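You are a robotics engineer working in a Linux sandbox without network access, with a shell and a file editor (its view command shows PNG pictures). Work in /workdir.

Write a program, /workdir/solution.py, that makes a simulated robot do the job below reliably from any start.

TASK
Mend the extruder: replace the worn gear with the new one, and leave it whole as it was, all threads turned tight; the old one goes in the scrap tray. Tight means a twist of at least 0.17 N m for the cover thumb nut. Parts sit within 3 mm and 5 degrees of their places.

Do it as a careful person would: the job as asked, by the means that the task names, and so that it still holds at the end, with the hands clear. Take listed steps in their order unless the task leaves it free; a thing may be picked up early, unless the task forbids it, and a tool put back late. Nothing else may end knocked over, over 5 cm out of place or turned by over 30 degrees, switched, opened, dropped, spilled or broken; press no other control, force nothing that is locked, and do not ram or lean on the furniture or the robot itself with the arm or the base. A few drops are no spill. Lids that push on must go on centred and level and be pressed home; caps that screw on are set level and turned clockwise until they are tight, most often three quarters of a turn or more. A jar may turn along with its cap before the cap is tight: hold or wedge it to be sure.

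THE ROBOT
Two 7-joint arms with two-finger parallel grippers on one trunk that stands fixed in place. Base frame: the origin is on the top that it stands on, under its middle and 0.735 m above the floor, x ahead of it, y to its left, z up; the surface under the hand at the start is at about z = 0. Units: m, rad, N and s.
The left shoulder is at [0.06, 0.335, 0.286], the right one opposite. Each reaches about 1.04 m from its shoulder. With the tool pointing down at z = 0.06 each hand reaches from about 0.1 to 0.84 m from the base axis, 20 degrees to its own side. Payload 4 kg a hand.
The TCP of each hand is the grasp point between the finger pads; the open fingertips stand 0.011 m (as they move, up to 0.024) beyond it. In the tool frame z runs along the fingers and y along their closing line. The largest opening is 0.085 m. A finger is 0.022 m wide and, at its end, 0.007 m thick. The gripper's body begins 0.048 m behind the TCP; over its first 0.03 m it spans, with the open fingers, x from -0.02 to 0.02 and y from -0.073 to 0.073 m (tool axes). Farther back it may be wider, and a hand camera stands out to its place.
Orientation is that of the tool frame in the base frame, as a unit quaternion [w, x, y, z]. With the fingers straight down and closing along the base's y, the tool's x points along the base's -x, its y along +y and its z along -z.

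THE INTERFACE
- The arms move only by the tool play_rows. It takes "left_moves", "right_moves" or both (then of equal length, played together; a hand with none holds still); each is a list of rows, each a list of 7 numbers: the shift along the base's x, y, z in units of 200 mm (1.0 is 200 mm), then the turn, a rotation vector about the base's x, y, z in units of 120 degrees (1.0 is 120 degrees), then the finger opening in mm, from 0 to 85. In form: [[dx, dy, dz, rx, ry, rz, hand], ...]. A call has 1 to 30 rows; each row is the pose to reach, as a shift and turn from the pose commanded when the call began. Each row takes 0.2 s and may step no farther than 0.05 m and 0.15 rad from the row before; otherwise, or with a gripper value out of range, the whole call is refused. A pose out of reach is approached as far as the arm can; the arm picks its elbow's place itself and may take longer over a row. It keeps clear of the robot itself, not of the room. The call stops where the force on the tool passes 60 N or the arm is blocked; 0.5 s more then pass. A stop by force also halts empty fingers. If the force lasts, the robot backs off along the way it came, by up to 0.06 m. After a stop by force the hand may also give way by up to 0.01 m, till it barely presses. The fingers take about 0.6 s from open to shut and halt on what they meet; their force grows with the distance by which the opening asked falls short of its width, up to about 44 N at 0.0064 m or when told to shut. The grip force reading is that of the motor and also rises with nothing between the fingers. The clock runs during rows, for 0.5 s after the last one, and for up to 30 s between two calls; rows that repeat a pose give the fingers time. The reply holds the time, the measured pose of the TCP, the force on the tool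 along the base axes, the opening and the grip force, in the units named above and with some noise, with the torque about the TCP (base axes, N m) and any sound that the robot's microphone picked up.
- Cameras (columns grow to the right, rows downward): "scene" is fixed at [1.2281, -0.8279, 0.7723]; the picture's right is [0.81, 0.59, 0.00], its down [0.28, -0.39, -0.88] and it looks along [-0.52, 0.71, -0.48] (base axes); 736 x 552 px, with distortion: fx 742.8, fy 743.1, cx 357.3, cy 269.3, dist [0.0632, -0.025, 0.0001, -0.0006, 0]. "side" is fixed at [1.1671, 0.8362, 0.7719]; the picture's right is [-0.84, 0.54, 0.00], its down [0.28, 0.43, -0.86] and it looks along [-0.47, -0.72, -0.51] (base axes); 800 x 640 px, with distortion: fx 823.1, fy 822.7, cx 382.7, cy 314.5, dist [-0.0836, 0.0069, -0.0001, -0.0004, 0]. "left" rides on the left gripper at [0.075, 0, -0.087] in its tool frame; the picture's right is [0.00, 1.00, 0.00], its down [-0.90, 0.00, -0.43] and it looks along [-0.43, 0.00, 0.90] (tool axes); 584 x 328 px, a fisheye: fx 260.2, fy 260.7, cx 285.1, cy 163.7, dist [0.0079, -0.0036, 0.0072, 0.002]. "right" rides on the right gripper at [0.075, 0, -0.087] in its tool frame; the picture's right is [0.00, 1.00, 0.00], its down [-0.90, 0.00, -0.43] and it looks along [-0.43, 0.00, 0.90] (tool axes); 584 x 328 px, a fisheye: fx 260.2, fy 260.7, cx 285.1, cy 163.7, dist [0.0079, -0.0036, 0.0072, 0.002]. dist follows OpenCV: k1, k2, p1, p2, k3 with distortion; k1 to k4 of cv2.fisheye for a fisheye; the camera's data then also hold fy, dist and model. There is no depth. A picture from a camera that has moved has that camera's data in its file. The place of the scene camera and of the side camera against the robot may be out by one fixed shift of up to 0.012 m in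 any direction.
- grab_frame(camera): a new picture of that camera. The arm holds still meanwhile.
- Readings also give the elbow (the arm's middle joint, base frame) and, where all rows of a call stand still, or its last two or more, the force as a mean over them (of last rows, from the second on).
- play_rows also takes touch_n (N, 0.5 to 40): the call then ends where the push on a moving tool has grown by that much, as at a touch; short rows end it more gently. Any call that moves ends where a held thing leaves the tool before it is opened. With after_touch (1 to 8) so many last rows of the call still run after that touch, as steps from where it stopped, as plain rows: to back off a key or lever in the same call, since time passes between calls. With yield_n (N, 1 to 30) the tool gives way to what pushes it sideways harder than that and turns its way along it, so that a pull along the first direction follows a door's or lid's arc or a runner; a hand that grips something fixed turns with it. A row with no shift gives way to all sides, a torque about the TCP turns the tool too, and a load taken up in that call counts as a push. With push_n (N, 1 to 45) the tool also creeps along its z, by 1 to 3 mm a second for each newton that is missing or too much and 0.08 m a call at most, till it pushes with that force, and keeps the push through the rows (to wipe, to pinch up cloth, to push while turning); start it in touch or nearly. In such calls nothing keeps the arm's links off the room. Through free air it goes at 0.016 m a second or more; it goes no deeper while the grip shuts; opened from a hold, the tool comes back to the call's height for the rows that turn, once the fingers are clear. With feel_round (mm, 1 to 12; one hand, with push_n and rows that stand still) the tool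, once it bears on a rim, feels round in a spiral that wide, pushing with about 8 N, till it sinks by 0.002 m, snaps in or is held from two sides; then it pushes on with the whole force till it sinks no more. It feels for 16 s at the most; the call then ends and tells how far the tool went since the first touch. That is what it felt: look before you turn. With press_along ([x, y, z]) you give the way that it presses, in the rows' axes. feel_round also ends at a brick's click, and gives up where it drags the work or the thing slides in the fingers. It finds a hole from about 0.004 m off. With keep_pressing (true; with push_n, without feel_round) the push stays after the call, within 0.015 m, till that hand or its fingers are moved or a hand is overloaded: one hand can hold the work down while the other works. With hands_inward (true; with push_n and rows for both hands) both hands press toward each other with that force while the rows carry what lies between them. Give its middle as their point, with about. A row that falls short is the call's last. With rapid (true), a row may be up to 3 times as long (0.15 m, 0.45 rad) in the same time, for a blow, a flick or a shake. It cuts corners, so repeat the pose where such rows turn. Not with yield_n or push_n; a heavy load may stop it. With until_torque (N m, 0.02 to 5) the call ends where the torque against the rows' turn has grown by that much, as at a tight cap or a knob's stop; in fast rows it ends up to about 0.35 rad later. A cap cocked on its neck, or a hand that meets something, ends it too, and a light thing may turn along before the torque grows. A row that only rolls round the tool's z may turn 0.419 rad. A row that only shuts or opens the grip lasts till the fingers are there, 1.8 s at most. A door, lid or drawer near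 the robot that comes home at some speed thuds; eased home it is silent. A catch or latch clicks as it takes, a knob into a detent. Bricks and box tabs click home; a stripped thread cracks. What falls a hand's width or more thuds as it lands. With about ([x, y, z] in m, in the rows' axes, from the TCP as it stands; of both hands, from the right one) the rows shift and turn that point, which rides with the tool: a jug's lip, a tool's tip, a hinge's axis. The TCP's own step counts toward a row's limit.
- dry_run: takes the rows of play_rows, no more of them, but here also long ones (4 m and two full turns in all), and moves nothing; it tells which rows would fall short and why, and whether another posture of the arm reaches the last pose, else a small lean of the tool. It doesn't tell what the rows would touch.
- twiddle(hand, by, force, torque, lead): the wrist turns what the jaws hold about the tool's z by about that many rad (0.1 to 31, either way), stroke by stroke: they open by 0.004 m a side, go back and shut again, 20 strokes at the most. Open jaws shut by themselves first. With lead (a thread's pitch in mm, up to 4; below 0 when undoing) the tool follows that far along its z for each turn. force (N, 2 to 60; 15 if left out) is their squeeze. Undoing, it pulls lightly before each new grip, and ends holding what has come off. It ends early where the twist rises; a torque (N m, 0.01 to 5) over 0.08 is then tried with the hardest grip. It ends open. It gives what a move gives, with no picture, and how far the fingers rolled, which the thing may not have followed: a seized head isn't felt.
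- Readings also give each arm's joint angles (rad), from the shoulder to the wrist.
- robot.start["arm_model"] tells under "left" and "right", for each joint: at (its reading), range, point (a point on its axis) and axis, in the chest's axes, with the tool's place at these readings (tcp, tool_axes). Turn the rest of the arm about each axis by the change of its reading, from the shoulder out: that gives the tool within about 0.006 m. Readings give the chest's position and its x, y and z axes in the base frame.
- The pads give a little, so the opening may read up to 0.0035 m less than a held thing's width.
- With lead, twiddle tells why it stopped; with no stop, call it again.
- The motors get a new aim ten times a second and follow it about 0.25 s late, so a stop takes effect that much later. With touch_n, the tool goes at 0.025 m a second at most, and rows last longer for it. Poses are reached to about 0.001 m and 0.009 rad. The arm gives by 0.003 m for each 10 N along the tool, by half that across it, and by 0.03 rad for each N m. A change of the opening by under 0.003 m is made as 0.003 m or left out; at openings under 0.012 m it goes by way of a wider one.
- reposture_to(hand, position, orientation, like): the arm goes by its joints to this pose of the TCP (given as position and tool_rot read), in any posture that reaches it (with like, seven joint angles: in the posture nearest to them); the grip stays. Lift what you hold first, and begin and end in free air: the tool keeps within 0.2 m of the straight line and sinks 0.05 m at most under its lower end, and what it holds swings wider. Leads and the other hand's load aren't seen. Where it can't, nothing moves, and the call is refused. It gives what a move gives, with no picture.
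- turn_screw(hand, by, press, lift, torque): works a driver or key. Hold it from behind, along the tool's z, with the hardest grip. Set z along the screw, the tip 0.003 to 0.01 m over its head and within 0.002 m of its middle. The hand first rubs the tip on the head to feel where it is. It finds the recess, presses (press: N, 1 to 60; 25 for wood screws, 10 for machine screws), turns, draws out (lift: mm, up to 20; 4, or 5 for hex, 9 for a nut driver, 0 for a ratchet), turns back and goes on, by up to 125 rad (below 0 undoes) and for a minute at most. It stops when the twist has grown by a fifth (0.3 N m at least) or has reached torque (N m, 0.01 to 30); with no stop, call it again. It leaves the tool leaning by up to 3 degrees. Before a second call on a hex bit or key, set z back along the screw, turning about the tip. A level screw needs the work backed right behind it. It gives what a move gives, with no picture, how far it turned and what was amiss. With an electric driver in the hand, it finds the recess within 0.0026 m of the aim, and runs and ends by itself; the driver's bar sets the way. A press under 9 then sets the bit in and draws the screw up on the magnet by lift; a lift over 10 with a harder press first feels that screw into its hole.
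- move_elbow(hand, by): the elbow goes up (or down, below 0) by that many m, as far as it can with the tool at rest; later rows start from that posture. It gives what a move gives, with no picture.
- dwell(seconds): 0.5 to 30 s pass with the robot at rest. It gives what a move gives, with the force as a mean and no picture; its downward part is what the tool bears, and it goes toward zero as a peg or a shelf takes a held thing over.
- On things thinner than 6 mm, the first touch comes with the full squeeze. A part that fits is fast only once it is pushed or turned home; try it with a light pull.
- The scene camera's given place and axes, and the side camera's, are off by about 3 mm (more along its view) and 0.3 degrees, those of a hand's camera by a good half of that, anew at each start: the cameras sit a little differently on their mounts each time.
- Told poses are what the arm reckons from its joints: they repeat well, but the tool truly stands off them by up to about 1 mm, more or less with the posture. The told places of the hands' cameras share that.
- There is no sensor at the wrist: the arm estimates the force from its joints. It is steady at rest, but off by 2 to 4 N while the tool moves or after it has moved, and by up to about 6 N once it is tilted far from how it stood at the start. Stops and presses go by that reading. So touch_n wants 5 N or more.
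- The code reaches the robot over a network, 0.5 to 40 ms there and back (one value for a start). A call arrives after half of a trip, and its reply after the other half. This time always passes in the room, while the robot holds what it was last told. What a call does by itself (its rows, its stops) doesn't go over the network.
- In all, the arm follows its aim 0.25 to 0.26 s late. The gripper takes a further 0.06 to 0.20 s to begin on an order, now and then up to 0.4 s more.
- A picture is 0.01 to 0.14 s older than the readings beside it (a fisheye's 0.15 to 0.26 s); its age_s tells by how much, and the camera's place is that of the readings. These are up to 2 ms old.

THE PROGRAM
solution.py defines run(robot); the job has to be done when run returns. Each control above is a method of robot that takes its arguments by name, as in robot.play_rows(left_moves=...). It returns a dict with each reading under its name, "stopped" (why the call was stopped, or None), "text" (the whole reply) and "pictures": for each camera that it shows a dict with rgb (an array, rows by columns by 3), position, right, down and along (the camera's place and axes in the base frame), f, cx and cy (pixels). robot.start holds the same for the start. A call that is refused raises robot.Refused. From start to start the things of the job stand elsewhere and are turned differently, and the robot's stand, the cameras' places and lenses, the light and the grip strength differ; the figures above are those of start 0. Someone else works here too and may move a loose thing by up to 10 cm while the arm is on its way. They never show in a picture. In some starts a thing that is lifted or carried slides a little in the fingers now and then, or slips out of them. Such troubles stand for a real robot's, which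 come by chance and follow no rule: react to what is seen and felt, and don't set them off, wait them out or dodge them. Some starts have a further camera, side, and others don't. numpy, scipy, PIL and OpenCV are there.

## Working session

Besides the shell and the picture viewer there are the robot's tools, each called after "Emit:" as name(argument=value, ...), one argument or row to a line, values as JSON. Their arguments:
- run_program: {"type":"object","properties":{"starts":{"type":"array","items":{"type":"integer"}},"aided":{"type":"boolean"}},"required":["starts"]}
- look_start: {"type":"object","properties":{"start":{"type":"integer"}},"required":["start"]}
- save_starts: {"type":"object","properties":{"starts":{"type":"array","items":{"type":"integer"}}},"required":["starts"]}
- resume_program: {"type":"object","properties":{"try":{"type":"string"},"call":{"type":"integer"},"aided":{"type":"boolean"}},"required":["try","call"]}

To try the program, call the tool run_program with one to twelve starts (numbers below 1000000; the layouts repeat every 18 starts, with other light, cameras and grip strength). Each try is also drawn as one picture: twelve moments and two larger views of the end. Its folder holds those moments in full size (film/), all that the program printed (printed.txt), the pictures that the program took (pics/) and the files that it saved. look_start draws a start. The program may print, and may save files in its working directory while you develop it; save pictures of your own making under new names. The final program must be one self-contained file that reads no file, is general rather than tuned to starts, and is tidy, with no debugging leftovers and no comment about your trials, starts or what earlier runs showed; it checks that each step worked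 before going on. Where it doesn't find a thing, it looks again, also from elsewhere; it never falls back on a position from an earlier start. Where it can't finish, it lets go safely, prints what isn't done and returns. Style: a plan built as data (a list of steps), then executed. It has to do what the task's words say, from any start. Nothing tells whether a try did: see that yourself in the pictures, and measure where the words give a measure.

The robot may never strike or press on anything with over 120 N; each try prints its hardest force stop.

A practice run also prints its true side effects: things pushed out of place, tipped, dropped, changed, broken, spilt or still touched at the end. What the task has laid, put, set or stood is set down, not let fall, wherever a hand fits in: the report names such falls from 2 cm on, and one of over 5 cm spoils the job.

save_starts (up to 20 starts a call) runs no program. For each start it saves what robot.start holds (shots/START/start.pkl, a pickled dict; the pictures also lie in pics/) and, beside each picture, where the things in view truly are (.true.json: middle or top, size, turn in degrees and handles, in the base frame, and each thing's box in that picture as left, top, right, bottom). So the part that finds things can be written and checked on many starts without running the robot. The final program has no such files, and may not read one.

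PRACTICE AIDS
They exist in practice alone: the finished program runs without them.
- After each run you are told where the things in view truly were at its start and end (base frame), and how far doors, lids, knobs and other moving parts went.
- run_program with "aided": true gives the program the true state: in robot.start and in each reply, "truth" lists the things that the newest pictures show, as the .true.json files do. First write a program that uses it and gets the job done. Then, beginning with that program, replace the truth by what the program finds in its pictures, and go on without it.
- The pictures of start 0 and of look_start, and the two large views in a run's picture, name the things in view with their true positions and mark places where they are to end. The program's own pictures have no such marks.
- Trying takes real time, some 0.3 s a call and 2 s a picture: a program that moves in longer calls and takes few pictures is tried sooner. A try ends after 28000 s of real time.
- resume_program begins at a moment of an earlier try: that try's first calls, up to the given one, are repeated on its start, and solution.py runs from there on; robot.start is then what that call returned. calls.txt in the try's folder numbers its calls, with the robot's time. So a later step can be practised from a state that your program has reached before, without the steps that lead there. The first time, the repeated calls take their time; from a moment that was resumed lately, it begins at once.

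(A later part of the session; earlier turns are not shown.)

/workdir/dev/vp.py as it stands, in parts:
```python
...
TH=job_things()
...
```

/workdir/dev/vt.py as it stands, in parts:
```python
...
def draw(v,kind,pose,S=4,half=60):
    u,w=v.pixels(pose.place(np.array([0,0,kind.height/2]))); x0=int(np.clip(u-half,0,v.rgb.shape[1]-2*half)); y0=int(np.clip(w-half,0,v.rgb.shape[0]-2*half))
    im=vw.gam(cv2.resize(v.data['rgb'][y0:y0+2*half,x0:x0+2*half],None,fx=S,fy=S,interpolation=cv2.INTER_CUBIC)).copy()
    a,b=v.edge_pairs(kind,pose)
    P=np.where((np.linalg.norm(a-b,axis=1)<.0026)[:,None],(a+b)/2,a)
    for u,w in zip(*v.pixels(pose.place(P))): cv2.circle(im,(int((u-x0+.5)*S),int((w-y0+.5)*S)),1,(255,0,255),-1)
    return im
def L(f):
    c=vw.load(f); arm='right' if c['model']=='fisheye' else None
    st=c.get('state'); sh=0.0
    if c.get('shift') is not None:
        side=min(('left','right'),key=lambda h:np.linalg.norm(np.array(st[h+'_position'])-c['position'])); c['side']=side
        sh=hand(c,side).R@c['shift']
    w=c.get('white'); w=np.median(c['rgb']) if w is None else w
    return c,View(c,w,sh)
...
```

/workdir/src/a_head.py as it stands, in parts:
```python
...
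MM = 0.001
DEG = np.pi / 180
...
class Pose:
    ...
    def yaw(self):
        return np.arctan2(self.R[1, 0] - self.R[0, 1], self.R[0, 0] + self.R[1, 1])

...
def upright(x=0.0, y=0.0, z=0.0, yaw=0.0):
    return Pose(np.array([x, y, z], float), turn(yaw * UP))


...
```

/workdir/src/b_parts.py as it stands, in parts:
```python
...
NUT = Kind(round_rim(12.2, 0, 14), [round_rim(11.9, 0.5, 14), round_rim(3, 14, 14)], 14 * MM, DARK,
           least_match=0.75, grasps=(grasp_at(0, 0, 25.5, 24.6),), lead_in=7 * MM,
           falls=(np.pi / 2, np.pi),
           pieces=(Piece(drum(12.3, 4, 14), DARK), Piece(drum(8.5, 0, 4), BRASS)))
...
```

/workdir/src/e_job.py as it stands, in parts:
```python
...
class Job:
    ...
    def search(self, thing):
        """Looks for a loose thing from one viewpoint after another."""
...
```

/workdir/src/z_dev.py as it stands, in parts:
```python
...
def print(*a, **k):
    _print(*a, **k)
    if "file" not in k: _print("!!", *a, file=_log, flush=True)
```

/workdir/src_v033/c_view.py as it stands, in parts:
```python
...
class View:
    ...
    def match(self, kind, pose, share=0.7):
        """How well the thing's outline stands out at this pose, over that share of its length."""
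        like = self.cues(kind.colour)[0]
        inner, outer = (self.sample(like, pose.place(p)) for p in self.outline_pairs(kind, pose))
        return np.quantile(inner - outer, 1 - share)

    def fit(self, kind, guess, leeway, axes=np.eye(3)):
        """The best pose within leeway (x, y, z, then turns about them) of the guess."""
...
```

```bash
cd /workdir; cat src/d_arm.py src/z_dev.py; cat dev/vp.py; cat dev/coverz.py
```

```text
# ---------------------------------------------------------------- moving

class Setback(Exception):
    """A step did not work out and has to be tried again."""


FINGERS_DOWN = np.diag([-1.0, 1.0, -1.0])
TRAVEL_HEIGHT = 0.168
WAITING_HEIGHT = 0.35
REACH = 0.675
ELBOW_UP = [0.0, 0.2, 0.0, 1.6, 0.0, 1.3, 1.5]      # joint angles that are far from all limits


def gripper_shape(opening):
    """Points on the fingers, links, body, wrist and camera, and on the camera's line of sight."""
    half, tips = opening / 2, -finger_length(opening) - 2 * MM
    sides = [(0.011, half, tips), (0.011, half + 0.013, tips), (0.014, half + 0.022, 0.005),
             (0.020, half + 0.032, 0.028), (0.030, 0.030, 0.080), (0.065, 0.020, 0.078)]
    points = [(x * i, y * j, z) for x, y, z in sides for i in (-1, 0, 1) for j in (-1, 1)]
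    camera = [(-0.097, -0.02, 0.080), (-0.097, 0.02, 0.080), (-0.025, 0, 0.03), (-0.04, 0, 0.06)]
    wrist = [(0.045 * i, 0.045 * j, z) for i in (-1, 1) for j in (-1, 0, 1) for z in (0.13, 0.17)]
    return np.array(points + camera + wrist)


class Arm:
    """One arm, moved by absolute poses of its hand."""

    def __init__(self, robot, side, readings):
        self.robot, self.side, self.readings = robot, side, readings
        model = readings["arm_model"][side]
        self.shoulder = np.add(readings["chest position"], model["point"][1])
        self.wrist_sense = -np.sign(np.dot(model["axis"][6], model["tool_axes"][2]))
        self.easy_yaw = np.sign(self.shoulder[1]) * 90 * DEG    # the camera toward the other arm
        self.camera_shift = np.zeros(3)
        self.cramped = False    # a joint has come to its end
        self.held = None        # the thing in the fingers
        self.grasp = None       # how it was taken
        self.grip = None        # its pose in the hand's frame
        self.jaws = min(self.opening, WIDEST)
        self.aim, self.landings = self.pose, 1

    @property
    def pose(self):
        w, x, y, z = self.readings[self.side + "_tool_rot"]
        return Pose(np.array(self.readings[self.side + "_position"]),
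                    Rotation.from_quat([x, y, z, w]).as_matrix() @ FINGERS_DOWN)

    @property
    def opening(self):
        return self.readings[self.side + "_opening"]

    @property
    def wrist(self):
        """The last joint's angle, counted anticlockwise from above."""
        return self.wrist_sense * self.readings[self.side + "_joint angles"][6]

    @property
    def waiting_pose(self):
        return upright(0.43, 1.1 * self.shoulder[1], WAITING_HEIGHT, self.easy_yaw)

    def stretch(self, pose):
        return np.hypot(*(pose.p - self.shoulder)[:2])

    def within(self, reach, pose):
        """The pose, drawn in toward the shoulder if it lies farther out than that."""
        excess = max(1 - reach / self.stretch(pose), 0)
        return Pose(pose.p - (pose.p - self.shoulder) * [excess, excess, 0], pose.R)

    def wrist_for(self, pose):
        """About where the wrist would stand with the hand at this pose."""
        here, there = self.aim.p - self.shoulder, pose.p - self.shoulder
        swing = np.arctan2(there[1], there[0]) - np.arctan2(here[1], here[0])
        return wrap(self.wrist + pose.yaw - self.aim.yaw - swing)

    def strain(self, pose):
        """How awkward this pose of the hand is."""
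        return abs(wrap(pose.yaw - self.easy_yaw)) + 10 * max(abs(self.wrist_for(pose)) - 2.3, 0)

    def call(self, control, **arguments):
        reply = getattr(self.robot, control)(**arguments)
        self.readings.update(reply)
        return reply

    def play(self, steps, **options):
        """Plays rows of (shift, rotation vector, opening) and returns why they stopped."""
        rows = [[*map(float, shift / 0.2), *map(float, spin / (120 * DEG)), float(jaws / MM)]
                for shift, spin, jaws in steps]
        reply = self.call("play_rows", **{self.side + "_moves": rows}, **options)
        shift, spin, self.jaws = steps[-1]
        fell_short = "out of reach" in reply["text"]
        if reply["stopped"] and "touch_n" in options and not spin.any():
            part = (self.pose.p - self.aim.p) @ shift / (shift @ shift)
            self.aim = Pose(self.aim.p + part * shift, self.aim.R)
        elif reply["stopped"] or fell_short:
            self.aim, self.landings = self.pose, 1
        else:
            self.aim = Pose(self.aim.p + shift, turn(spin) @ self.aim.R)
        gone = "left the tool" in reply["text"]
        if self.held and (gone or self.opening < 0.6 * self.grasp.width):
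            thing, self.held = self.held, None
            thing.pose, thing.seated, thing.lost = self.pose @ self.grip, False, True
            raise Setback(f"the {thing.name} slipped out of the fingers")
        if fell_short:
            self.cramped = True
            raise Setback(f"the {self.side} hand could not reach its aim")
        return reply["stopped"]

    def move(self, target, step=0.04, **options):
        """A straight move that ends at rest. Returns why it stopped early, if it did."""
        while True:
            shift = target.p - self.aim.p
            spin = Rotation.from_matrix(target.R @ self.aim.R.T).as_rotvec()
            if "touch_n" in options and np.linalg.norm(spin) < 0.01:
                spin = np.zeros(3)
            count = int(np.ceil(max(np.linalg.norm(shift) / step, np.linalg.norm(spin) / 0.14, 1)))
            parts = [min(i / count, 1) for i in range(1, min(count + 1, 30) + 1)]
            stopped = self.play([(shift * t, spin * t, self.jaws) for t in parts], **options)
            if stopped or parts[-1] == 1:
                return stopped

    def glide(self, target):
        """A move through free air. Each landing tells a little better where the arm aims."""
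        if self.move(target):
            raise Setback(f"the {self.side} hand met something on its way")
        error = self.pose.p - self.aim.p
        self.landings = 1 if np.linalg.norm(error) > 2 * MM else min(self.landings + 1, 4)
        spin = Rotation.from_matrix(self.pose.R @ self.aim.R.T).as_rotvec()
        self.aim = Pose(self.aim.p + error / self.landings, turn(spin / self.landings) @ self.aim.R)

    def roll(self, angle):
        """Rolls the hand about its axis, through free air."""
        count, axis = int(np.ceil(abs(angle) / 0.4)), self.aim.R[:, 2]
        if self.play([(np.zeros(3), axis * angle * part, self.jaws)
                      for part in np.linspace(0, 1, count + 1)]):
            raise Setback(f"the {self.side} hand met something on its way")

    def set_jaws(self, opening):
        self.play([(np.zeros(3), np.zeros(3), opening)] * 2)

    def close_on(self, grasp):
        """Shuts the fingers and tells whether they found what the grasp is meant for."""
        self.set_jaws(0)
        return abs(self.opening - grasp.width) < 2.5 * MM

    def let_go(self):
        self.held = None
        self.set_jaws(self.grasp.opening)

    def rise(self, height=TRAVEL_HEIGHT):
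        if self.aim.p[2] < height - 2 * MM:
            self.glide(self.aim.levelled().at_height(height))

    def travel(self, target, jaws=None):
        """Up, across and down to the target, turning the way that the wrist allows."""
        far = self.aim.apart(target) > 8 * MM or abs(wrap(target.yaw - self.aim.yaw)) > 15 * DEG
        if far:
            self.rise()
        self.jaws = self.jaws if jaws is None else jaws
        if far:
            roll = self.wrist_for(target) - self.wrist
            if abs(roll) > 1.2:
                self.roll(roll)
            if target.p[2] < TRAVEL_HEIGHT - 2 * MM:
                self.glide(target.at_height(TRAVEL_HEIGHT))
        self.glide(target)

    def stand_by(self):
        if self.aim.apart(self.waiting_pose) > 0.02:
            self.travel(self.waiting_pose)

    def unwind(self):
        """Goes to the waiting pose by the joints, into a posture that leaves them all room."""
        if self.aim.p[2] < (0.25 if self.cramped else WAITING_HEIGHT - 0.02):
            self.rise()
            self.glide(self.within(0.58, self.aim.levelled()).at_height(WAITING_HEIGHT))
        self.cramped = False
        x, y, z, w = Rotation.from_matrix(self.waiting_pose.R @ FINGERS_DOWN).as_quat().tolist()
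        try:
            self.call("reposture_to", hand=self.side, position=self.waiting_pose.p.tolist(),
                      orientation=[w, x, y, z], like=ELBOW_UP)
            self.aim, self.landings = self.pose, 1
        except self.robot.Refused:
            self.stand_by()

    def feel_down(self, target, beyond, force, gently_from=10 * MM):
        """Sinks to the target or a little beyond, by touch. Returns how far above it that ended."""
        for _ in range(3):
            before, stopped = self.pose.p[2], None
            if before - target.p[2] > gently_from + 5 * MM:
                stopped = self.move(target.raised(gently_from), 5 * MM, touch_n=force)
            if not stopped and self.aim.p[2] - target.p[2] + beyond > 0.1 * MM:
                stopped = self.move(target.raised(-beyond), 2 * MM, touch_n=force)
            if not stopped or self.pose.p[2] - target.p[2] < 2 * MM or before - self.pose.p[2] < MM:
                break
        return self.pose.p[2] - target.p[2]

    def relax(self):
        """Takes the sideways strain off something that the fingers hold in its seat."""
        strain = (self.pose.p - self.aim.p) * [1, 1, 0]
        if np.linalg.norm(strain) > 0.5 * MM:
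            self.move(Pose(self.aim.p + 1.3 * strain, self.aim.R))

    def tug(self):
        """Pulls lightly on the nut in the fingers and tells whether it came along."""
        self.move(Pose(self.pose.p, self.aim.R))
        start, height = self.aim, self.pose.p[2]
        self.move(start.raised(5 * MM), 2.5 * MM)
        if self.pose.p[2] - height > 3 * MM:
            return True
        self.move(start, 5 * MM)
        return False

    def twiddle(self, angle, torque, height):
        """Turns a nut on or off, from this height. Returns how far it rose and why that ended."""
        self.move(self.aim.levelled().at_height(height))
        reply = self.call("twiddle", hand=self.side, by=angle, force=20, torque=torque,
                          lead=float(np.sign(angle)) * PITCH / MM)
        self.aim, self.landings, self.jaws = self.pose, 1, self.opening
        return -reply["fingers rolled"] / TURN * PITCH, reply["stopped"] or ""


# ================= development tail (logging only) =================
import pickle, traceback, time as _time
_log = open("log.txt", "w"); _count = [0, 0]
def _f(v, n=1): return "(" + " ".join(f"{x:.{n}f}" for x in v) + ")"
def _p(P): return "None" if P is None else f"{_f(P.p*1000)} yaw{P.yaw/DEG:.1f} tilt{P.tilt/DEG:.1f}"
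def LOG(*a): print(*a, file=_log, flush=True)
_call = Arm.call
def _logged(self, control, **kw):
    rep = _call(self, control, **kw); _count[0] += 1; r = self.readings
    a = self if control != "grab_frame" else None
    if a is None:
        _count[1] += 1; cam = kw["camera"]; pic = dict(rep["pictures"][cam])
        pic["state"] = {k: v for k, v in r.items() if k not in ("pictures", "text", "arm_model")}
        j = _job[0]; arm = j.arms.get(cam)
        pic["white"] = j.white.get(cam); pic["shift"] = arm.camera_shift if arm else None
        pic["held"] = (arm.held.name, arm.grip.p, arm.grip.R) if arm and arm.held else None
        pickle.dump(pic, open(f"p{_count[1]:03d}.pkl", "wb"))
        LOG(f"  #{_count[0]} t={r['t']} PIC p{_count[1]:03d} {cam}")
        if arm and arm.held and "truth" in r:
            for t in r["truth"]:
                c = np.array([*t["centre"][:2], t["foot_top_z"][0]]) if "foot_top_z" in t else None
                if c is not None and arm.held.name.split()[-1] in t["name"] and np.linalg.norm(c - arm.pose.p) < .05 and ("thumb" in t["name"]) == (arm.held.kind is NUT):
                    LOG("      truth in hand", t["name"], _f(arm.pose.inverse().place(c) * 1000), "tilt", t["tilt"])
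        return rep
    extra = [l for l in rep["text"].split("\n") if not l.startswith(("left_", "right_", "chest", "t:")) and "joints allow" not in l and l.strip()]
    extra = [l.replace("the force on the tool changed by as much as was asked; the commanded pose now lies on the row's line, as far along as the tool got", "TOUCH") for l in extra]
    s = a.side; opts = {k: v for k, v in kw.items() if not k.endswith("_moves")}
    LOG(f"  #{_count[0]} t={r['t']} {s[0]} {traceback.extract_stack()[-3].name}<{traceback.extract_stack()[-4].name} {opts or ''} {_p(a.pose)} F{_f(r[s+'_force'],0)} Tz{r[s+'_torque'][2]:.2f} o={a.opening*1000:.1f}/{r[s+'_gripper_force']:.0f} w={a.wrist:.2f} ez={r[s+'_elbow'][2]:.2f}", extra or "")
    return rep
Arm.call = _logged
_job = [None]; _init = Job.__init__
def _init2(self, robot): _init(self, robot); _job[0] = self
Job.__init__ = _init2
def _wrap(cls, name, show):
    inner = getattr(cls, name)
    def outer(self, *a, **k):
        out = inner(self, *a, **k); LOG("    =", name, show(self, out, *a)); return out
    outer.__name__ = name; setattr(cls, name, outer)
_wrap(Job, "spot", lambda j, o, v, t, *a: f"{t.name} r{max(a[1])*1000:.0f} " + (f"{_p(t.pose)} m{v.match(t.kind, t.pose):.2f}" if o else "None"))
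_wrap(Job, "examine", lambda j, o, t, r: f"{t.name} {o} posture {t.postures.index(t.kind)} {_p(t.pose)} rough {_p(r)}" + "".join(f" TRUE {x['name']} {_f(np.array(x['centre'])*1000)} tilt {x['tilt']}" for x in j.right.readings.get("truth", []) if "tilt" in x and np.hypot(*(np.array(x["centre"]) - r.p)[:2]) < .03))
_fp = fit_posture
def fit_posture(*a):
    o = _fp(*a); LOG(f"      fit {o[0]:.2f} {_p(o[2])}"); return o
_wrap(Job, "check_cover", lambda j, o: _p(j.frame))
_wrap(Job, "check_body", lambda j, o: _p(j.frame))
_wrap(Job, "missing_from_seat", lambda j, o, t: f"{t.name} {o}")
_wrap(Job, "free_place", lambda j, o, *a: _p(j.frame.inverse() @ o))
_wrap(Job, "best_grasp", lambda j, o, arm, t: f"{t.kind.grasps.index(o[0]) if o[0] in t.kind.grasps else -1} {_p(o[1])} room {o[2]*1000:.0f}")
_wrap(Job, "screw_down", lambda j, o, n, h: f"risen {n.risen*1000:.2f}")
PLAN = [(getattr(Job, a.__name__), n) for a, n in PLAN]
_wrap(Job, "grip_seen", lambda j, o, arm, v, d: f"{arm.held.name} depth{d*1000:.0f} {_p(o)} was {_p(arm.grip)}")
_wrap(Job, "measure_extruder", lambda j, o, c: f"{_p(j.frame)} shift {_f(j.right.camera_shift*1000, 2)} white {j.white}")
_wrap(Arm, "feel_down", lambda a, o, *r: f"short {o*1000:.1f}")
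_wrap(Arm, "tug", lambda a, o: o)
_fd = Arm.feel_down
def _fd2(self, *a, **k):
    if self.held: self.call("grab_frame", camera=self.side)
    return _fd(self, *a, **k)
Arm.feel_down = _fd2
_carry = carry_out
def carry_out(job, step, troubles):
    LOG("STEP", describe(step), "call", _count[0])
    pickle.dump(dict(frame=job.frame and (job.frame.p, job.frame.R), white=job.white, step=describe(step),
                     arms={s: (a.camera_shift, a.easy_yaw, a.jaws) for s, a in job.arms.items()},
                     postures={n: t.postures.index(t.kind) for n, t in job.things.items()},
                     things={n: (t.seated, t.pose and (t.pose.p, t.pose.R), t.risen) for n, t in job.things.items()}), open(f"state{_count[0]:03d}.pk", "wb"))
    return _carry(job, step, troubles)
_print = print
def print(*a, **k):
    _print(*a, **k)
    if "file" not in k: _print("!!", *a, file=_log, flush=True)
exec(open('/workdir/dev/vt.py').read())
import re,os
def spots(name,pats):
    out=[]
    for pat in pats:
      for d in sorted(glob.glob(f'runs/{pat}_*')):
        for l in open(d+'/log.txt'):
            m=re.search(r'PIC (p\d+) (\w+)',l)
            if m: pic=m[1]; cam=m[2]
            m=re.search(r'= spot (%s) r(\d+) \(([-\d. ]+)\) yaw([-\d.]+)'%name,l)
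            if m and cam in('left','right'): out.append((d,pic,upright(*np.array(m[3].split(),float)*MM,float(m[4])*DEG),int(m[2])))
    return out
TH=job_things()
def fits(v,postures,rough):
    out=[]
    for kind in postures:
        pose_of=lambda x: rough@upright(x[0],x[1],0,x[2])
        sw=10*DEG if postures[0].period else kind.period/2
        b=differential_evolution(lambda x:-v.agreement(kind,pose_of(x)),[(-.012,.012),(-.012,.012),(-sw,sw)],popsize=10,maxiter=30,tol=2e-3,recombination=.9,seed=0,polish=False)
        out.append((-b.fun,kind,pose_of(b.x)))
    return out
def show(v,kind,pose,half=45,S=2.6):
    u,w=v.pixels(pose.place(np.array([0,0,.008]))); x0=int(np.clip(u-half,0,584-2*half)); y0=int(np.clip(w-half,0,328-2*half))
    im=vw.gam(cv2.resize(v.data['rgb'][y0:y0+2*half,x0:x0+2*half],None,fx=S,fy=S,interpolation=cv2.INTER_CUBIC)).copy()
    for pc in kind.pieces:
        c=np.int32(((np.stack(v.pixels(pose.place(pc.points)),1)-[x0,y0])+.5)*S); cv2.polylines(im,[cv2.convexHull(c)],True,(255,0,255) if pc.colour else (0,255,0),1)
    return im
exec(open('/workdir/dev/vp.py').read())
import sys
for d in sorted(sum((glob.glob(f'runs/{p}') for p in sys.argv[1:]),[])):
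    out=[]; frame=None
    for l in open(d+'/log.txt'):
        m=re.search(r'PIC (p\d+) (\w+)',l)
        if m: pic=m[1]
        m=re.search(r'= (measure_extruder|check_cover) \(([-\d. ]+)\) yaw([-\d.]+)',l)
        bad='does not lie' in l
        if (m and m[1]=='check_cover') or bad:
            v=[x for x in L(f'{d}/{pic}.pkl') if isinstance(x,View)][0]; cover=frame@TH['cover'].seat
            seen=v.find(COVER,cover,(.02,.02)); lifted=seen and v.fit(COVER,seen,[5*MM,5*MM,8*MM,0,0,2*DEG])
            out.append(f"{(lifted.p[2]-cover.p[2])/MM:5.1f}{'!' if bad else ''}" if seen else 'None')
        if m: frame=upright(*np.array(m[2].split(),float)*MM,float(m[3])*DEG)
    print(d[5:],*out,flush=True)
```

```bash
cd /workdir; sed -n 222,325p src/e_job.py; cat dev/vt.py; ls runs | tail -20; tail -40 runs/038_start2027/log.txt | cut -c1-220
```

```text
        if not found:
            self.search(thing)
        return thing.kind is kind and thing.pose.apart(before) < 3 * MM

    def missing_from_seat(self, thing):
        """Looks whether a coloured part is in its seat. Of a dark one the fingers tell better."""
        kind, seat = thing.postures[0], self.frame @ thing.seat
        if kind.colour is DARK:
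            return False
        view = self.look_down_on(self.right, seat, TRAVEL_HEIGHT)
        seen = view.fit(kind, seat, [2 * MM, 2 * MM, 0, 0, 0, 2 * DEG if kind.period else 0])
        return view.match(kind, seen, share=0.5) < 0.5

    def grip_seen(self, arm, view, depth):
        """The held part's pose in the hand, no farther than depth above or below the last."""
        kind, hand = arm.held.kind, arm.pose
        turns = [0, 5 * DEG, 6 * DEG] if kind.period else [0, 0, 0]
        seen = view.fit(kind, hand @ arm.grip, [8 * MM, 4 * MM, depth] + turns, hand.R)
        return hand.inverse() @ seen

    def check_grip(self, arm):
        """Measures the part in the fingers anew; of a coloured one that has slid, the depth too."""
        view = self.look(arm.side)
        grip = self.grip_seen(arm, view, 0)
        if arm.held.kind.colour is not DARK and grip.apart(arm.grip) > 0.8 * MM:
            grip = self.grip_seen(arm, view, 6 * MM)
        arm.grip = grip

    # -- handling

    def arm_for(self, pose, wished=None):
        """The wished arm or the right one if it reaches this pose well, else the nearer one."""
        arm = wished or self.right
        if arm.stretch(pose) < REACH:
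            return arm
        return min(self.arms.values(), key=lambda arm: arm.stretch(pose))

    def clear_way_for(self, arm):
        (self.left if arm is self.right else self.right).stand_by()

    def hover_over(self, thing, wished):
        """Follows a loose thing till it lies at rest under a hand; tells how to grasp it."""
        if thing.lost:
            self.search(thing)
        for _ in range(8):
            arm, before = self.arm_for(thing.pose, wished), thing.pose.levelled()
            grasp, hand, room = self.best_grasp(arm, thing)
            if grasp.leans:     # then it is the wrist that has to be within reach
                arm = self.arm_for(hand @ upright(z=0.3), arm)
                grasp, hand, room = self.best_grasp(arm, thing)
            self.clear_way_for(arm)
            above = hand.raised(HOVER) if room > 0 else hand.at_height(TRAVEL_HEIGHT)
            arm.travel(above, grasp.opening)
            if self.follow(thing, self.look(arm.side)):
                if room < -3 * MM:
                    raise Setback(f"there is no room for the fingers round the {thing.name}")
                return arm, grasp, thing.pose.levelled() @ before.inverse() @ hand
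        raise Setback(f"the {thing.name} does not keep still")

    def take_loose(self, thing, wished):
        arm, grasp, hand = self.hover_over(thing, wished)
        tips = hand.place(np.array([[x, 0, -finger_length(grasp.width)]
                                    for x in (-FINGER_HALF_WIDTH, FINGER_HALF_WIDTH)]))
        hand = hand.raised(max(self.floor_under(hand) + MM - tips[:, 2].min(), 0))
        self.clear_way_for(arm)
        arm.travel(hand.raised(HOVER), grasp.opening)
        if arm.feel_down(hand, 0, 7, gently_from=0) > 3 * MM:
            raise Setback(f"the fingers came down on something beside the {thing.name}")
        if not arm.close_on(grasp):
            raise Setback(f"the fingers did not get hold of the {thing.name}")
        if thing.kind is NUT:   # its ribs make it tip as the fingers shut; the board levels it
            arm.move(hand.raised(-12 * MM), 2 * MM)
        arm.held, arm.grasp, arm.grip = thing, grasp, arm.pose.inverse() @ thing.pose
        arm.glide(hand.raised(30 * MM))
        if thing.kind.details:
            arm.grip = self.grip_seen(arm, self.look(arm.side), 0)
        arm.rise()

    def turn_over(self, arm, thing):
        """Gives a fallen part a quarter turn toward upright, between two leans of the hand."""
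        grasp = thing.kind.grasps[0]
        swing = [thing.pose @ hand for hand in self.easiest_swing(arm, thing.kind, thing.pose)]
        shape = np.concatenate([hand.place(gripper_shape(grasp.opening)) for hand in swing])
        if clearance(shape, self.blocks(thing)) < 0:
            raise Setback(f"there is no room to turn the {thing.name} over")
        self.clear_way_for(arm)
        arm.travel(swing[0].raised(HOVER), grasp.opening)
        if arm.feel_down(swing[0], 0, 7) > 4 * MM or not arm.close_on(grasp):
            raise Setback(f"the fingers did not get hold of the fallen {thing.name}")
        for hand in swing:
            arm.glide(hand.raised(30 * MM))
        arm.feel_down(swing[1], 3 * MM, 7)
        arm.set_jaws(grasp.opening)
        arm.glide(swing[1].raised(HOVER))
        self.follow(thing)

    def take_seated(self, thing):
        arm, kind, grasp = self.right, thing.kind, thing.kind.grasps[0]
        self.clear_way_for(arm)
        hand = self.hand_poses(arm, kind, thing.pose, grasp.hand.inverse())[0]
        arm.travel(hand.raised(30 * MM), grasp.opening)
        arm.feel_down(hand, 0, 8, gently_from=0)
        if kind is NUT:
            self.unscrew(thing, hand)
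import sys,glob,json,pickle,time; sys.path.insert(0,'/workdir/dev')
import vw
for f in ('a_head','b_parts','c_view'): exec(open(f'/workdir/src/{f}.py').read())
np.set_printoptions(precision=2,suppress=True,linewidth=220)
def q2m(q): return Rotation.from_quat([q[1], q[2], q[3], q[0]]).as_matrix()
FLIP=np.diag([-1.,1,-1])
def hand(c,h='right'): s=c['state']; return Pose(np.array(s[h+'_position']),q2m(s[h+'_tool_rot'])@FLIP)
def whitefor(c,p):
    G=np.stack(np.meshgrid(np.linspace(-.14,.14,15),np.linspace(-.29,.29,30),[0]),-1).reshape(-1,3)+[p[0],p[1],.011]
    return View(c).grey_of(G)
def fp(P): 
    v=np.degrees(Rotation.from_matrix(P.R@turn(-P.yaw*UP)).as_rotvec()); return '(%.2f %.2f %.2f | tx%.1f ty%.1f yaw%.1f)'%(*P.p*1000,v[0],v[1],np.degrees(P.yaw))
def draw(v,kind,pose,S=4,half=60):
    u,w=v.pixels(pose.place(np.array([0,0,kind.height/2]))); x0=int(np.clip(u-half,0,v.rgb.shape[1]-2*half)); y0=int(np.clip(w-half,0,v.rgb.shape[0]-2*half))
    im=vw.gam(cv2.resize(v.data['rgb'][y0:y0+2*half,x0:x0+2*half],None,fx=S,fy=S,interpolation=cv2.INTER_CUBIC)).copy()
    a,b=v.edge_pairs(kind,pose)
    P=np.where((np.linalg.norm(a-b,axis=1)<.0026)[:,None],(a+b)/2,a)
    for u,w in zip(*v.pixels(pose.place(P))): cv2.circle(im,(int((u-x0+.5)*S),int((w-y0+.5)*S)),1,(255,0,255),-1)
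    return im
def L(f):
    c=vw.load(f); arm='right' if c['model']=='fisheye' else None
    st=c.get('state'); sh=0.0
    if c.get('shift') is not None:
        side=min(('left','right'),key=lambda h:np.linalg.norm(np.array(st[h+'_position'])-c['position'])); c['side']=side
        sh=hand(c,side).R@c['shift']
    w=c.get('white'); w=np.median(c['rgb']) if w is None else w
    return c,View(c,w,sh)
def truth(c,name): return [t for t in c['state'].get('truth',[]) if name in t['name']]
def tpose(t,off=(0,0)):
    P=upright(*t['centre'][:2],t['foot_top_z'][0],np.radians(t['yaw']-90)); return P@upright(-off[0],-off[1])
031_start2016
031_start2017
031_start2018
031_start2019
031_start2020
031_start2021
031_start2022
031_start2023
031_start2024
031_start2025
031_start2026
031_start2027
032_start2027
033_start2027
034_start2027
035_start2027
036_start2026
037_start2027
038_start2027
038_start366
  #445 t=1288.0 r move<glide  (569.3 -73.4 168.0) yaw-90.0 tilt0.3 F(-1 3 1) Tz-0.13 o=85.1/0 w=0.55 ez=0.52 
  #446 t=1288.9 r move<glide  (568.8 -72.9 151.8) yaw-90.0 tilt0.4 F(-1 1 2) Tz-0.23 o=85.1/0 w=0.54 ez=0.51 
  #447 t=1288.9 PIC p086 right
    = check_cover (568.1 -71.5 0.0) yaw0.5 tilt0.0
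!! inspect: the first nut is not seen in its seat
  #448 t=1290.0 r move<glide  (569.2 -72.9 168.2) yaw-90.0 tilt0.2 F(0 -2 -1) Tz-0.23 o=85.1/0 w=0.56 ez=0.52 
  #449 t=1290.9 r move<glide  (567.9 -71.8 151.6) yaw-90.0 tilt0.2 F(-2 0 1) Tz-0.13 o=85.1/0 w=0.53 ez=0.51 
  #450 t=1290.9 PIC p087 right
    = check_cover (568.2 -71.8 0.0) yaw0.5 tilt0.0
!! inspect: the first nut is not seen in its seat
  #451 t=1292.0 r move<glide  (568.0 -71.7 168.3) yaw-90.0 tilt0.2 F(-1 1 0) Tz-0.07 o=85.1/0 w=0.55 ez=0.52 
  #452 t=1292.9 r move<glide  (568.1 -71.2 152.0) yaw-90.0 tilt0.3 F(-1 1 1) Tz-0.04 o=85.1/0 w=0.54 ez=0.51 
  #453 t=1292.9 PIC p088 right
    = check_cover (568.3 -72.0 0.0) yaw0.5 tilt0.0
!! inspect: the first nut is not seen in its seat
  #454 t=1294.0 r move<glide  (568.1 -71.3 167.4) yaw-90.0 tilt0.2 F(-1 -0 0) Tz-0.22 o=85.1/0 w=0.55 ez=0.52 
  #455 t=1294.9 r move<glide  (568.4 -72.6 151.9) yaw-90.0 tilt0.2 F(-0 -1 2) Tz-0.16 o=85.1/0 w=0.54 ez=0.51 
  #456 t=1294.9 PIC p089 right
    = check_cover (568.3 -71.6 0.0) yaw0.5 tilt0.0
!! inspect: the first nut is not seen in its seat
  #457 t=1296.0 r move<glide  (567.9 -72.0 168.1) yaw-89.9 tilt0.4 F(-1 -2 1) Tz-0.11 o=85.1/0 w=0.54 ez=0.52 
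  #458 t=1296.9 r move<glide  (568.1 -71.6 152.0) yaw-89.9 tilt0.4 F(0 -1 1) Tz-0.15 o=85.1/0 w=0.53 ez=0.51 
  #459 t=1296.9 PIC p090 right
    = check_cover (568.1 -71.9 0.0) yaw0.5 tilt0.0
!! inspect: the first nut is not seen in its seat
  #460 t=1298.0 r move<glide  (568.2 -71.5 168.0) yaw-89.9 tilt0.4 F(-1 -0 -2) Tz-0.29 o=85.1/0 w=0.54 ez=0.52 
  #461 t=1298.9 r move<glide  (567.9 -72.4 152.4) yaw-89.9 tilt0.1 F(-1 0 2) Tz-0.07 o=85.1/0 w=0.54 ez=0.51 
  #462 t=1298.9 PIC p091 right
    = check_cover (568.0 -71.4 0.0) yaw0.5 tilt0.0
!! inspect: the first nut is not seen in its seat
  #463 t=1300.0 r move<glide  (568.4 -71.6 167.6) yaw-89.9 tilt0.1 F(-1 1 1) Tz-0.16 o=85.1/0 w=0.55 ez=0.52 
  #464 t=1300.9 r move<glide  (568.0 -71.9 152.3) yaw-89.9 tilt0.1 F(-1 -0 0) Tz-0.11 o=85.1/0 w=0.54 ez=0.51 
  #465 t=1300.9 PIC p092 right
    = check_cover (568.2 -71.5 0.0) yaw0.5 tilt0.0
!! inspect: the first nut is not seen in its seat
STEP recover call 465
  #466 t=1302.0 r move<glide  (567.5 -71.6 167.4) yaw-89.9 tilt0.1 F(-1 -1 -0) Tz-0.10 o=85.1/0 w=0.55 ez=0.52 
STEP withdraw call 466
  #467 t=1304.8 r move<glide  (430.2 -367.5 349.9) yaw-89.9 tilt0.3 F(0 1 0) Tz-0.03 o=85.1/0 w=0.99 ez=0.63 
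!! Not done: inspect
```

```bash
cd /workdir; cat > dev/insp.py <<'E'
exec(open('/workdir/dev/vp.py').read())
import sys
ims=[]
for d in sorted(sum((glob.glob(f'runs/{p}') for p in sys.argv[1:]),[])):
    step=''; out=[]
    for l in open(d+'/log.txt'):
        if l.startswith('STEP'): step=l.split(' call')[0][5:]; 
        m=re.search(r'PIC (p\d+) (\w+)',l)
        if m: pic=m[1]
        m=re.search(r'= check_cover \(([-\d. ]+)\) yaw([-\d.]+)',l)
        if m:
            frame=upright(*np.array(m[1].split(),float)*MM,float(m[2])*DEG)
            v=L(f'{d}/{pic}.pkl')[1]; r=[]
            for n in ('first nut','second nut'):
                s=frame@TH[n].seat; f=v.fit(NUT,s,[3*MM,3*MM,0,0,0,0])
                r.append(f"{v.match(NUT,s,share=.5):5.2f}/{v.match(NUT,f,share=.5):5.2f} {np.round((f.p-s.p)[:2]*1000,1)}")
                if step=='inspect' and len(ims)<12 and not any(o.startswith('inspect') for o in out): ims.append(draw(v,NUT,s,3))
            out.append(f'{step:18s}'+'  '.join(r))
    print(d); print(*out[:6],sep='\n',flush=True)
while len(ims)%4: ims.append(ims[0]*0)
cv2.imwrite('/workdir/dev/insp.png',np.vstack([np.hstack(ims[i:i+4]) for i in range(0,len(ims),4)])[...,::-1])
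E
python3 dev/insp.py '038_*' '031_start201[6-9]'
```

```text
runs/031_start2016
check cover        0.00/ 0.00 [0.2 2.9]   1.50/ 1.50 [ 0.2 -0.2]
check cover        0.00/ 0.00 [-0.2  1.5]   0.00/ 0.00 [1.1 2.4]
install cover      0.00/ 0.00 [-1.6  1.1]   0.00/ 0.00 [0.3 3. ]
check cover        1.50/ 1.50 [-0.8  0.3]   0.00/ 0.00 [0.8 2.6]
inspect            1.50/ 1.50 [-0.6  0.3]   1.50/ 1.50 [-0.4 -0.3]
runs/031_start2017
check cover        0.00/ 0.00 [1.7 0.5]   1.45/ 1.43 [ 0.3 -0. ]
check cover        0.00/ 0.00 [-1.6 -1.2]   0.00/ 0.00 [-1.7  2. ]
install cover      0.00/ 0.00 [-2.9  0.8]   0.00/ 0.00 [-1.7  1.7]
check cover        1.50/ 1.50 [-0.6  0.6]   0.00/ 0.00 [1.1 2.1]
inspect            1.50/ 1.50 [-0.5  0.7]   1.41/ 1.49 [-0.3  0.4]
runs/031_start2018
check cover        0.00/ 0.00 [-3.  1.]   1.50/ 1.50 [ 0.2 -0.2]
check cover        0.00/ 0.00 [-3.   0.6]   0.00/ 0.00 [-1.   2.5]
install cover      0.00/ 0.00 [-1.8  3. ]   0.00/ 0.00 [-0.7  2.7]
check cover        1.50/ 1.50 [0.3 0.1]   0.00/ 0.00 [-0.6  2.5]
inspect            1.50/ 1.50 [0.3 0.2]   1.50/ 1.50 [ 0.5 -0.4]
runs/031_start2019
check cover        0.00/ 0.00 [0.3 2.3]   1.44/ 1.44 [-0. -0.]
check cover        0.00/ 0.00 [-2.2  1.8]   0.00/ 0.00 [-1.5  2.3]
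install cover      0.00/ 0.00 [1.1 0.3]   0.00/ 0.00 [-1.2  2.6]
check cover        1.50/ 1.50 [-0.   0.9]   0.00/ 0.00 [-1.2  2.8]
inspect            1.50/ 1.50 [-0.1  0.7]   1.36/ 1.40 [0.2 0.2]
runs/038_start2027
check cover        0.00/ 0.00 [0.3 3. ]   1.48/ 1.50 [-0.2  0.3]
check cover        0.00/ 0.00 [0.7 2.9]   0.00/ 0.00 [-0.2  3. ]
install cover      0.00/ 0.00 [0.7 3. ]   0.00/ 0.00 [-0.7  3. ]
check cover        0.00/ 0.00 [ 0.3 -0.5]   0.00/ 0.00 [-0.9  3. ]
inspect            0.00/ 0.00 [ 0.3 -0.5]   1.48/ 1.50 [0.2 0.6]
inspect            0.00/ 0.00 [ 0.3 -0.4]   1.46/ 1.50 [0.2 0.5]
runs/038_start366
check cover        0.00/ 0.00 [0.3 2.2]   1.50/ 1.50 [ 0.1 -0.1]
check cover        0.00/ 0.00 [-1.7  0.7]   0.00/ 0.00 [-1.5  1.7]
install cover      0.00/ 0.00 [-0.2  1.8]   0.00/ 0.00 [0.9 2.7]
check cover        1.50/ 1.50 [-0.6  0.4]   0.00/ 0.00 [0.8 2.8]
inspect            1.50/ 1.50 [-0.8  0.4]   1.50/ 1.50 [-0.6 -0.3]
```

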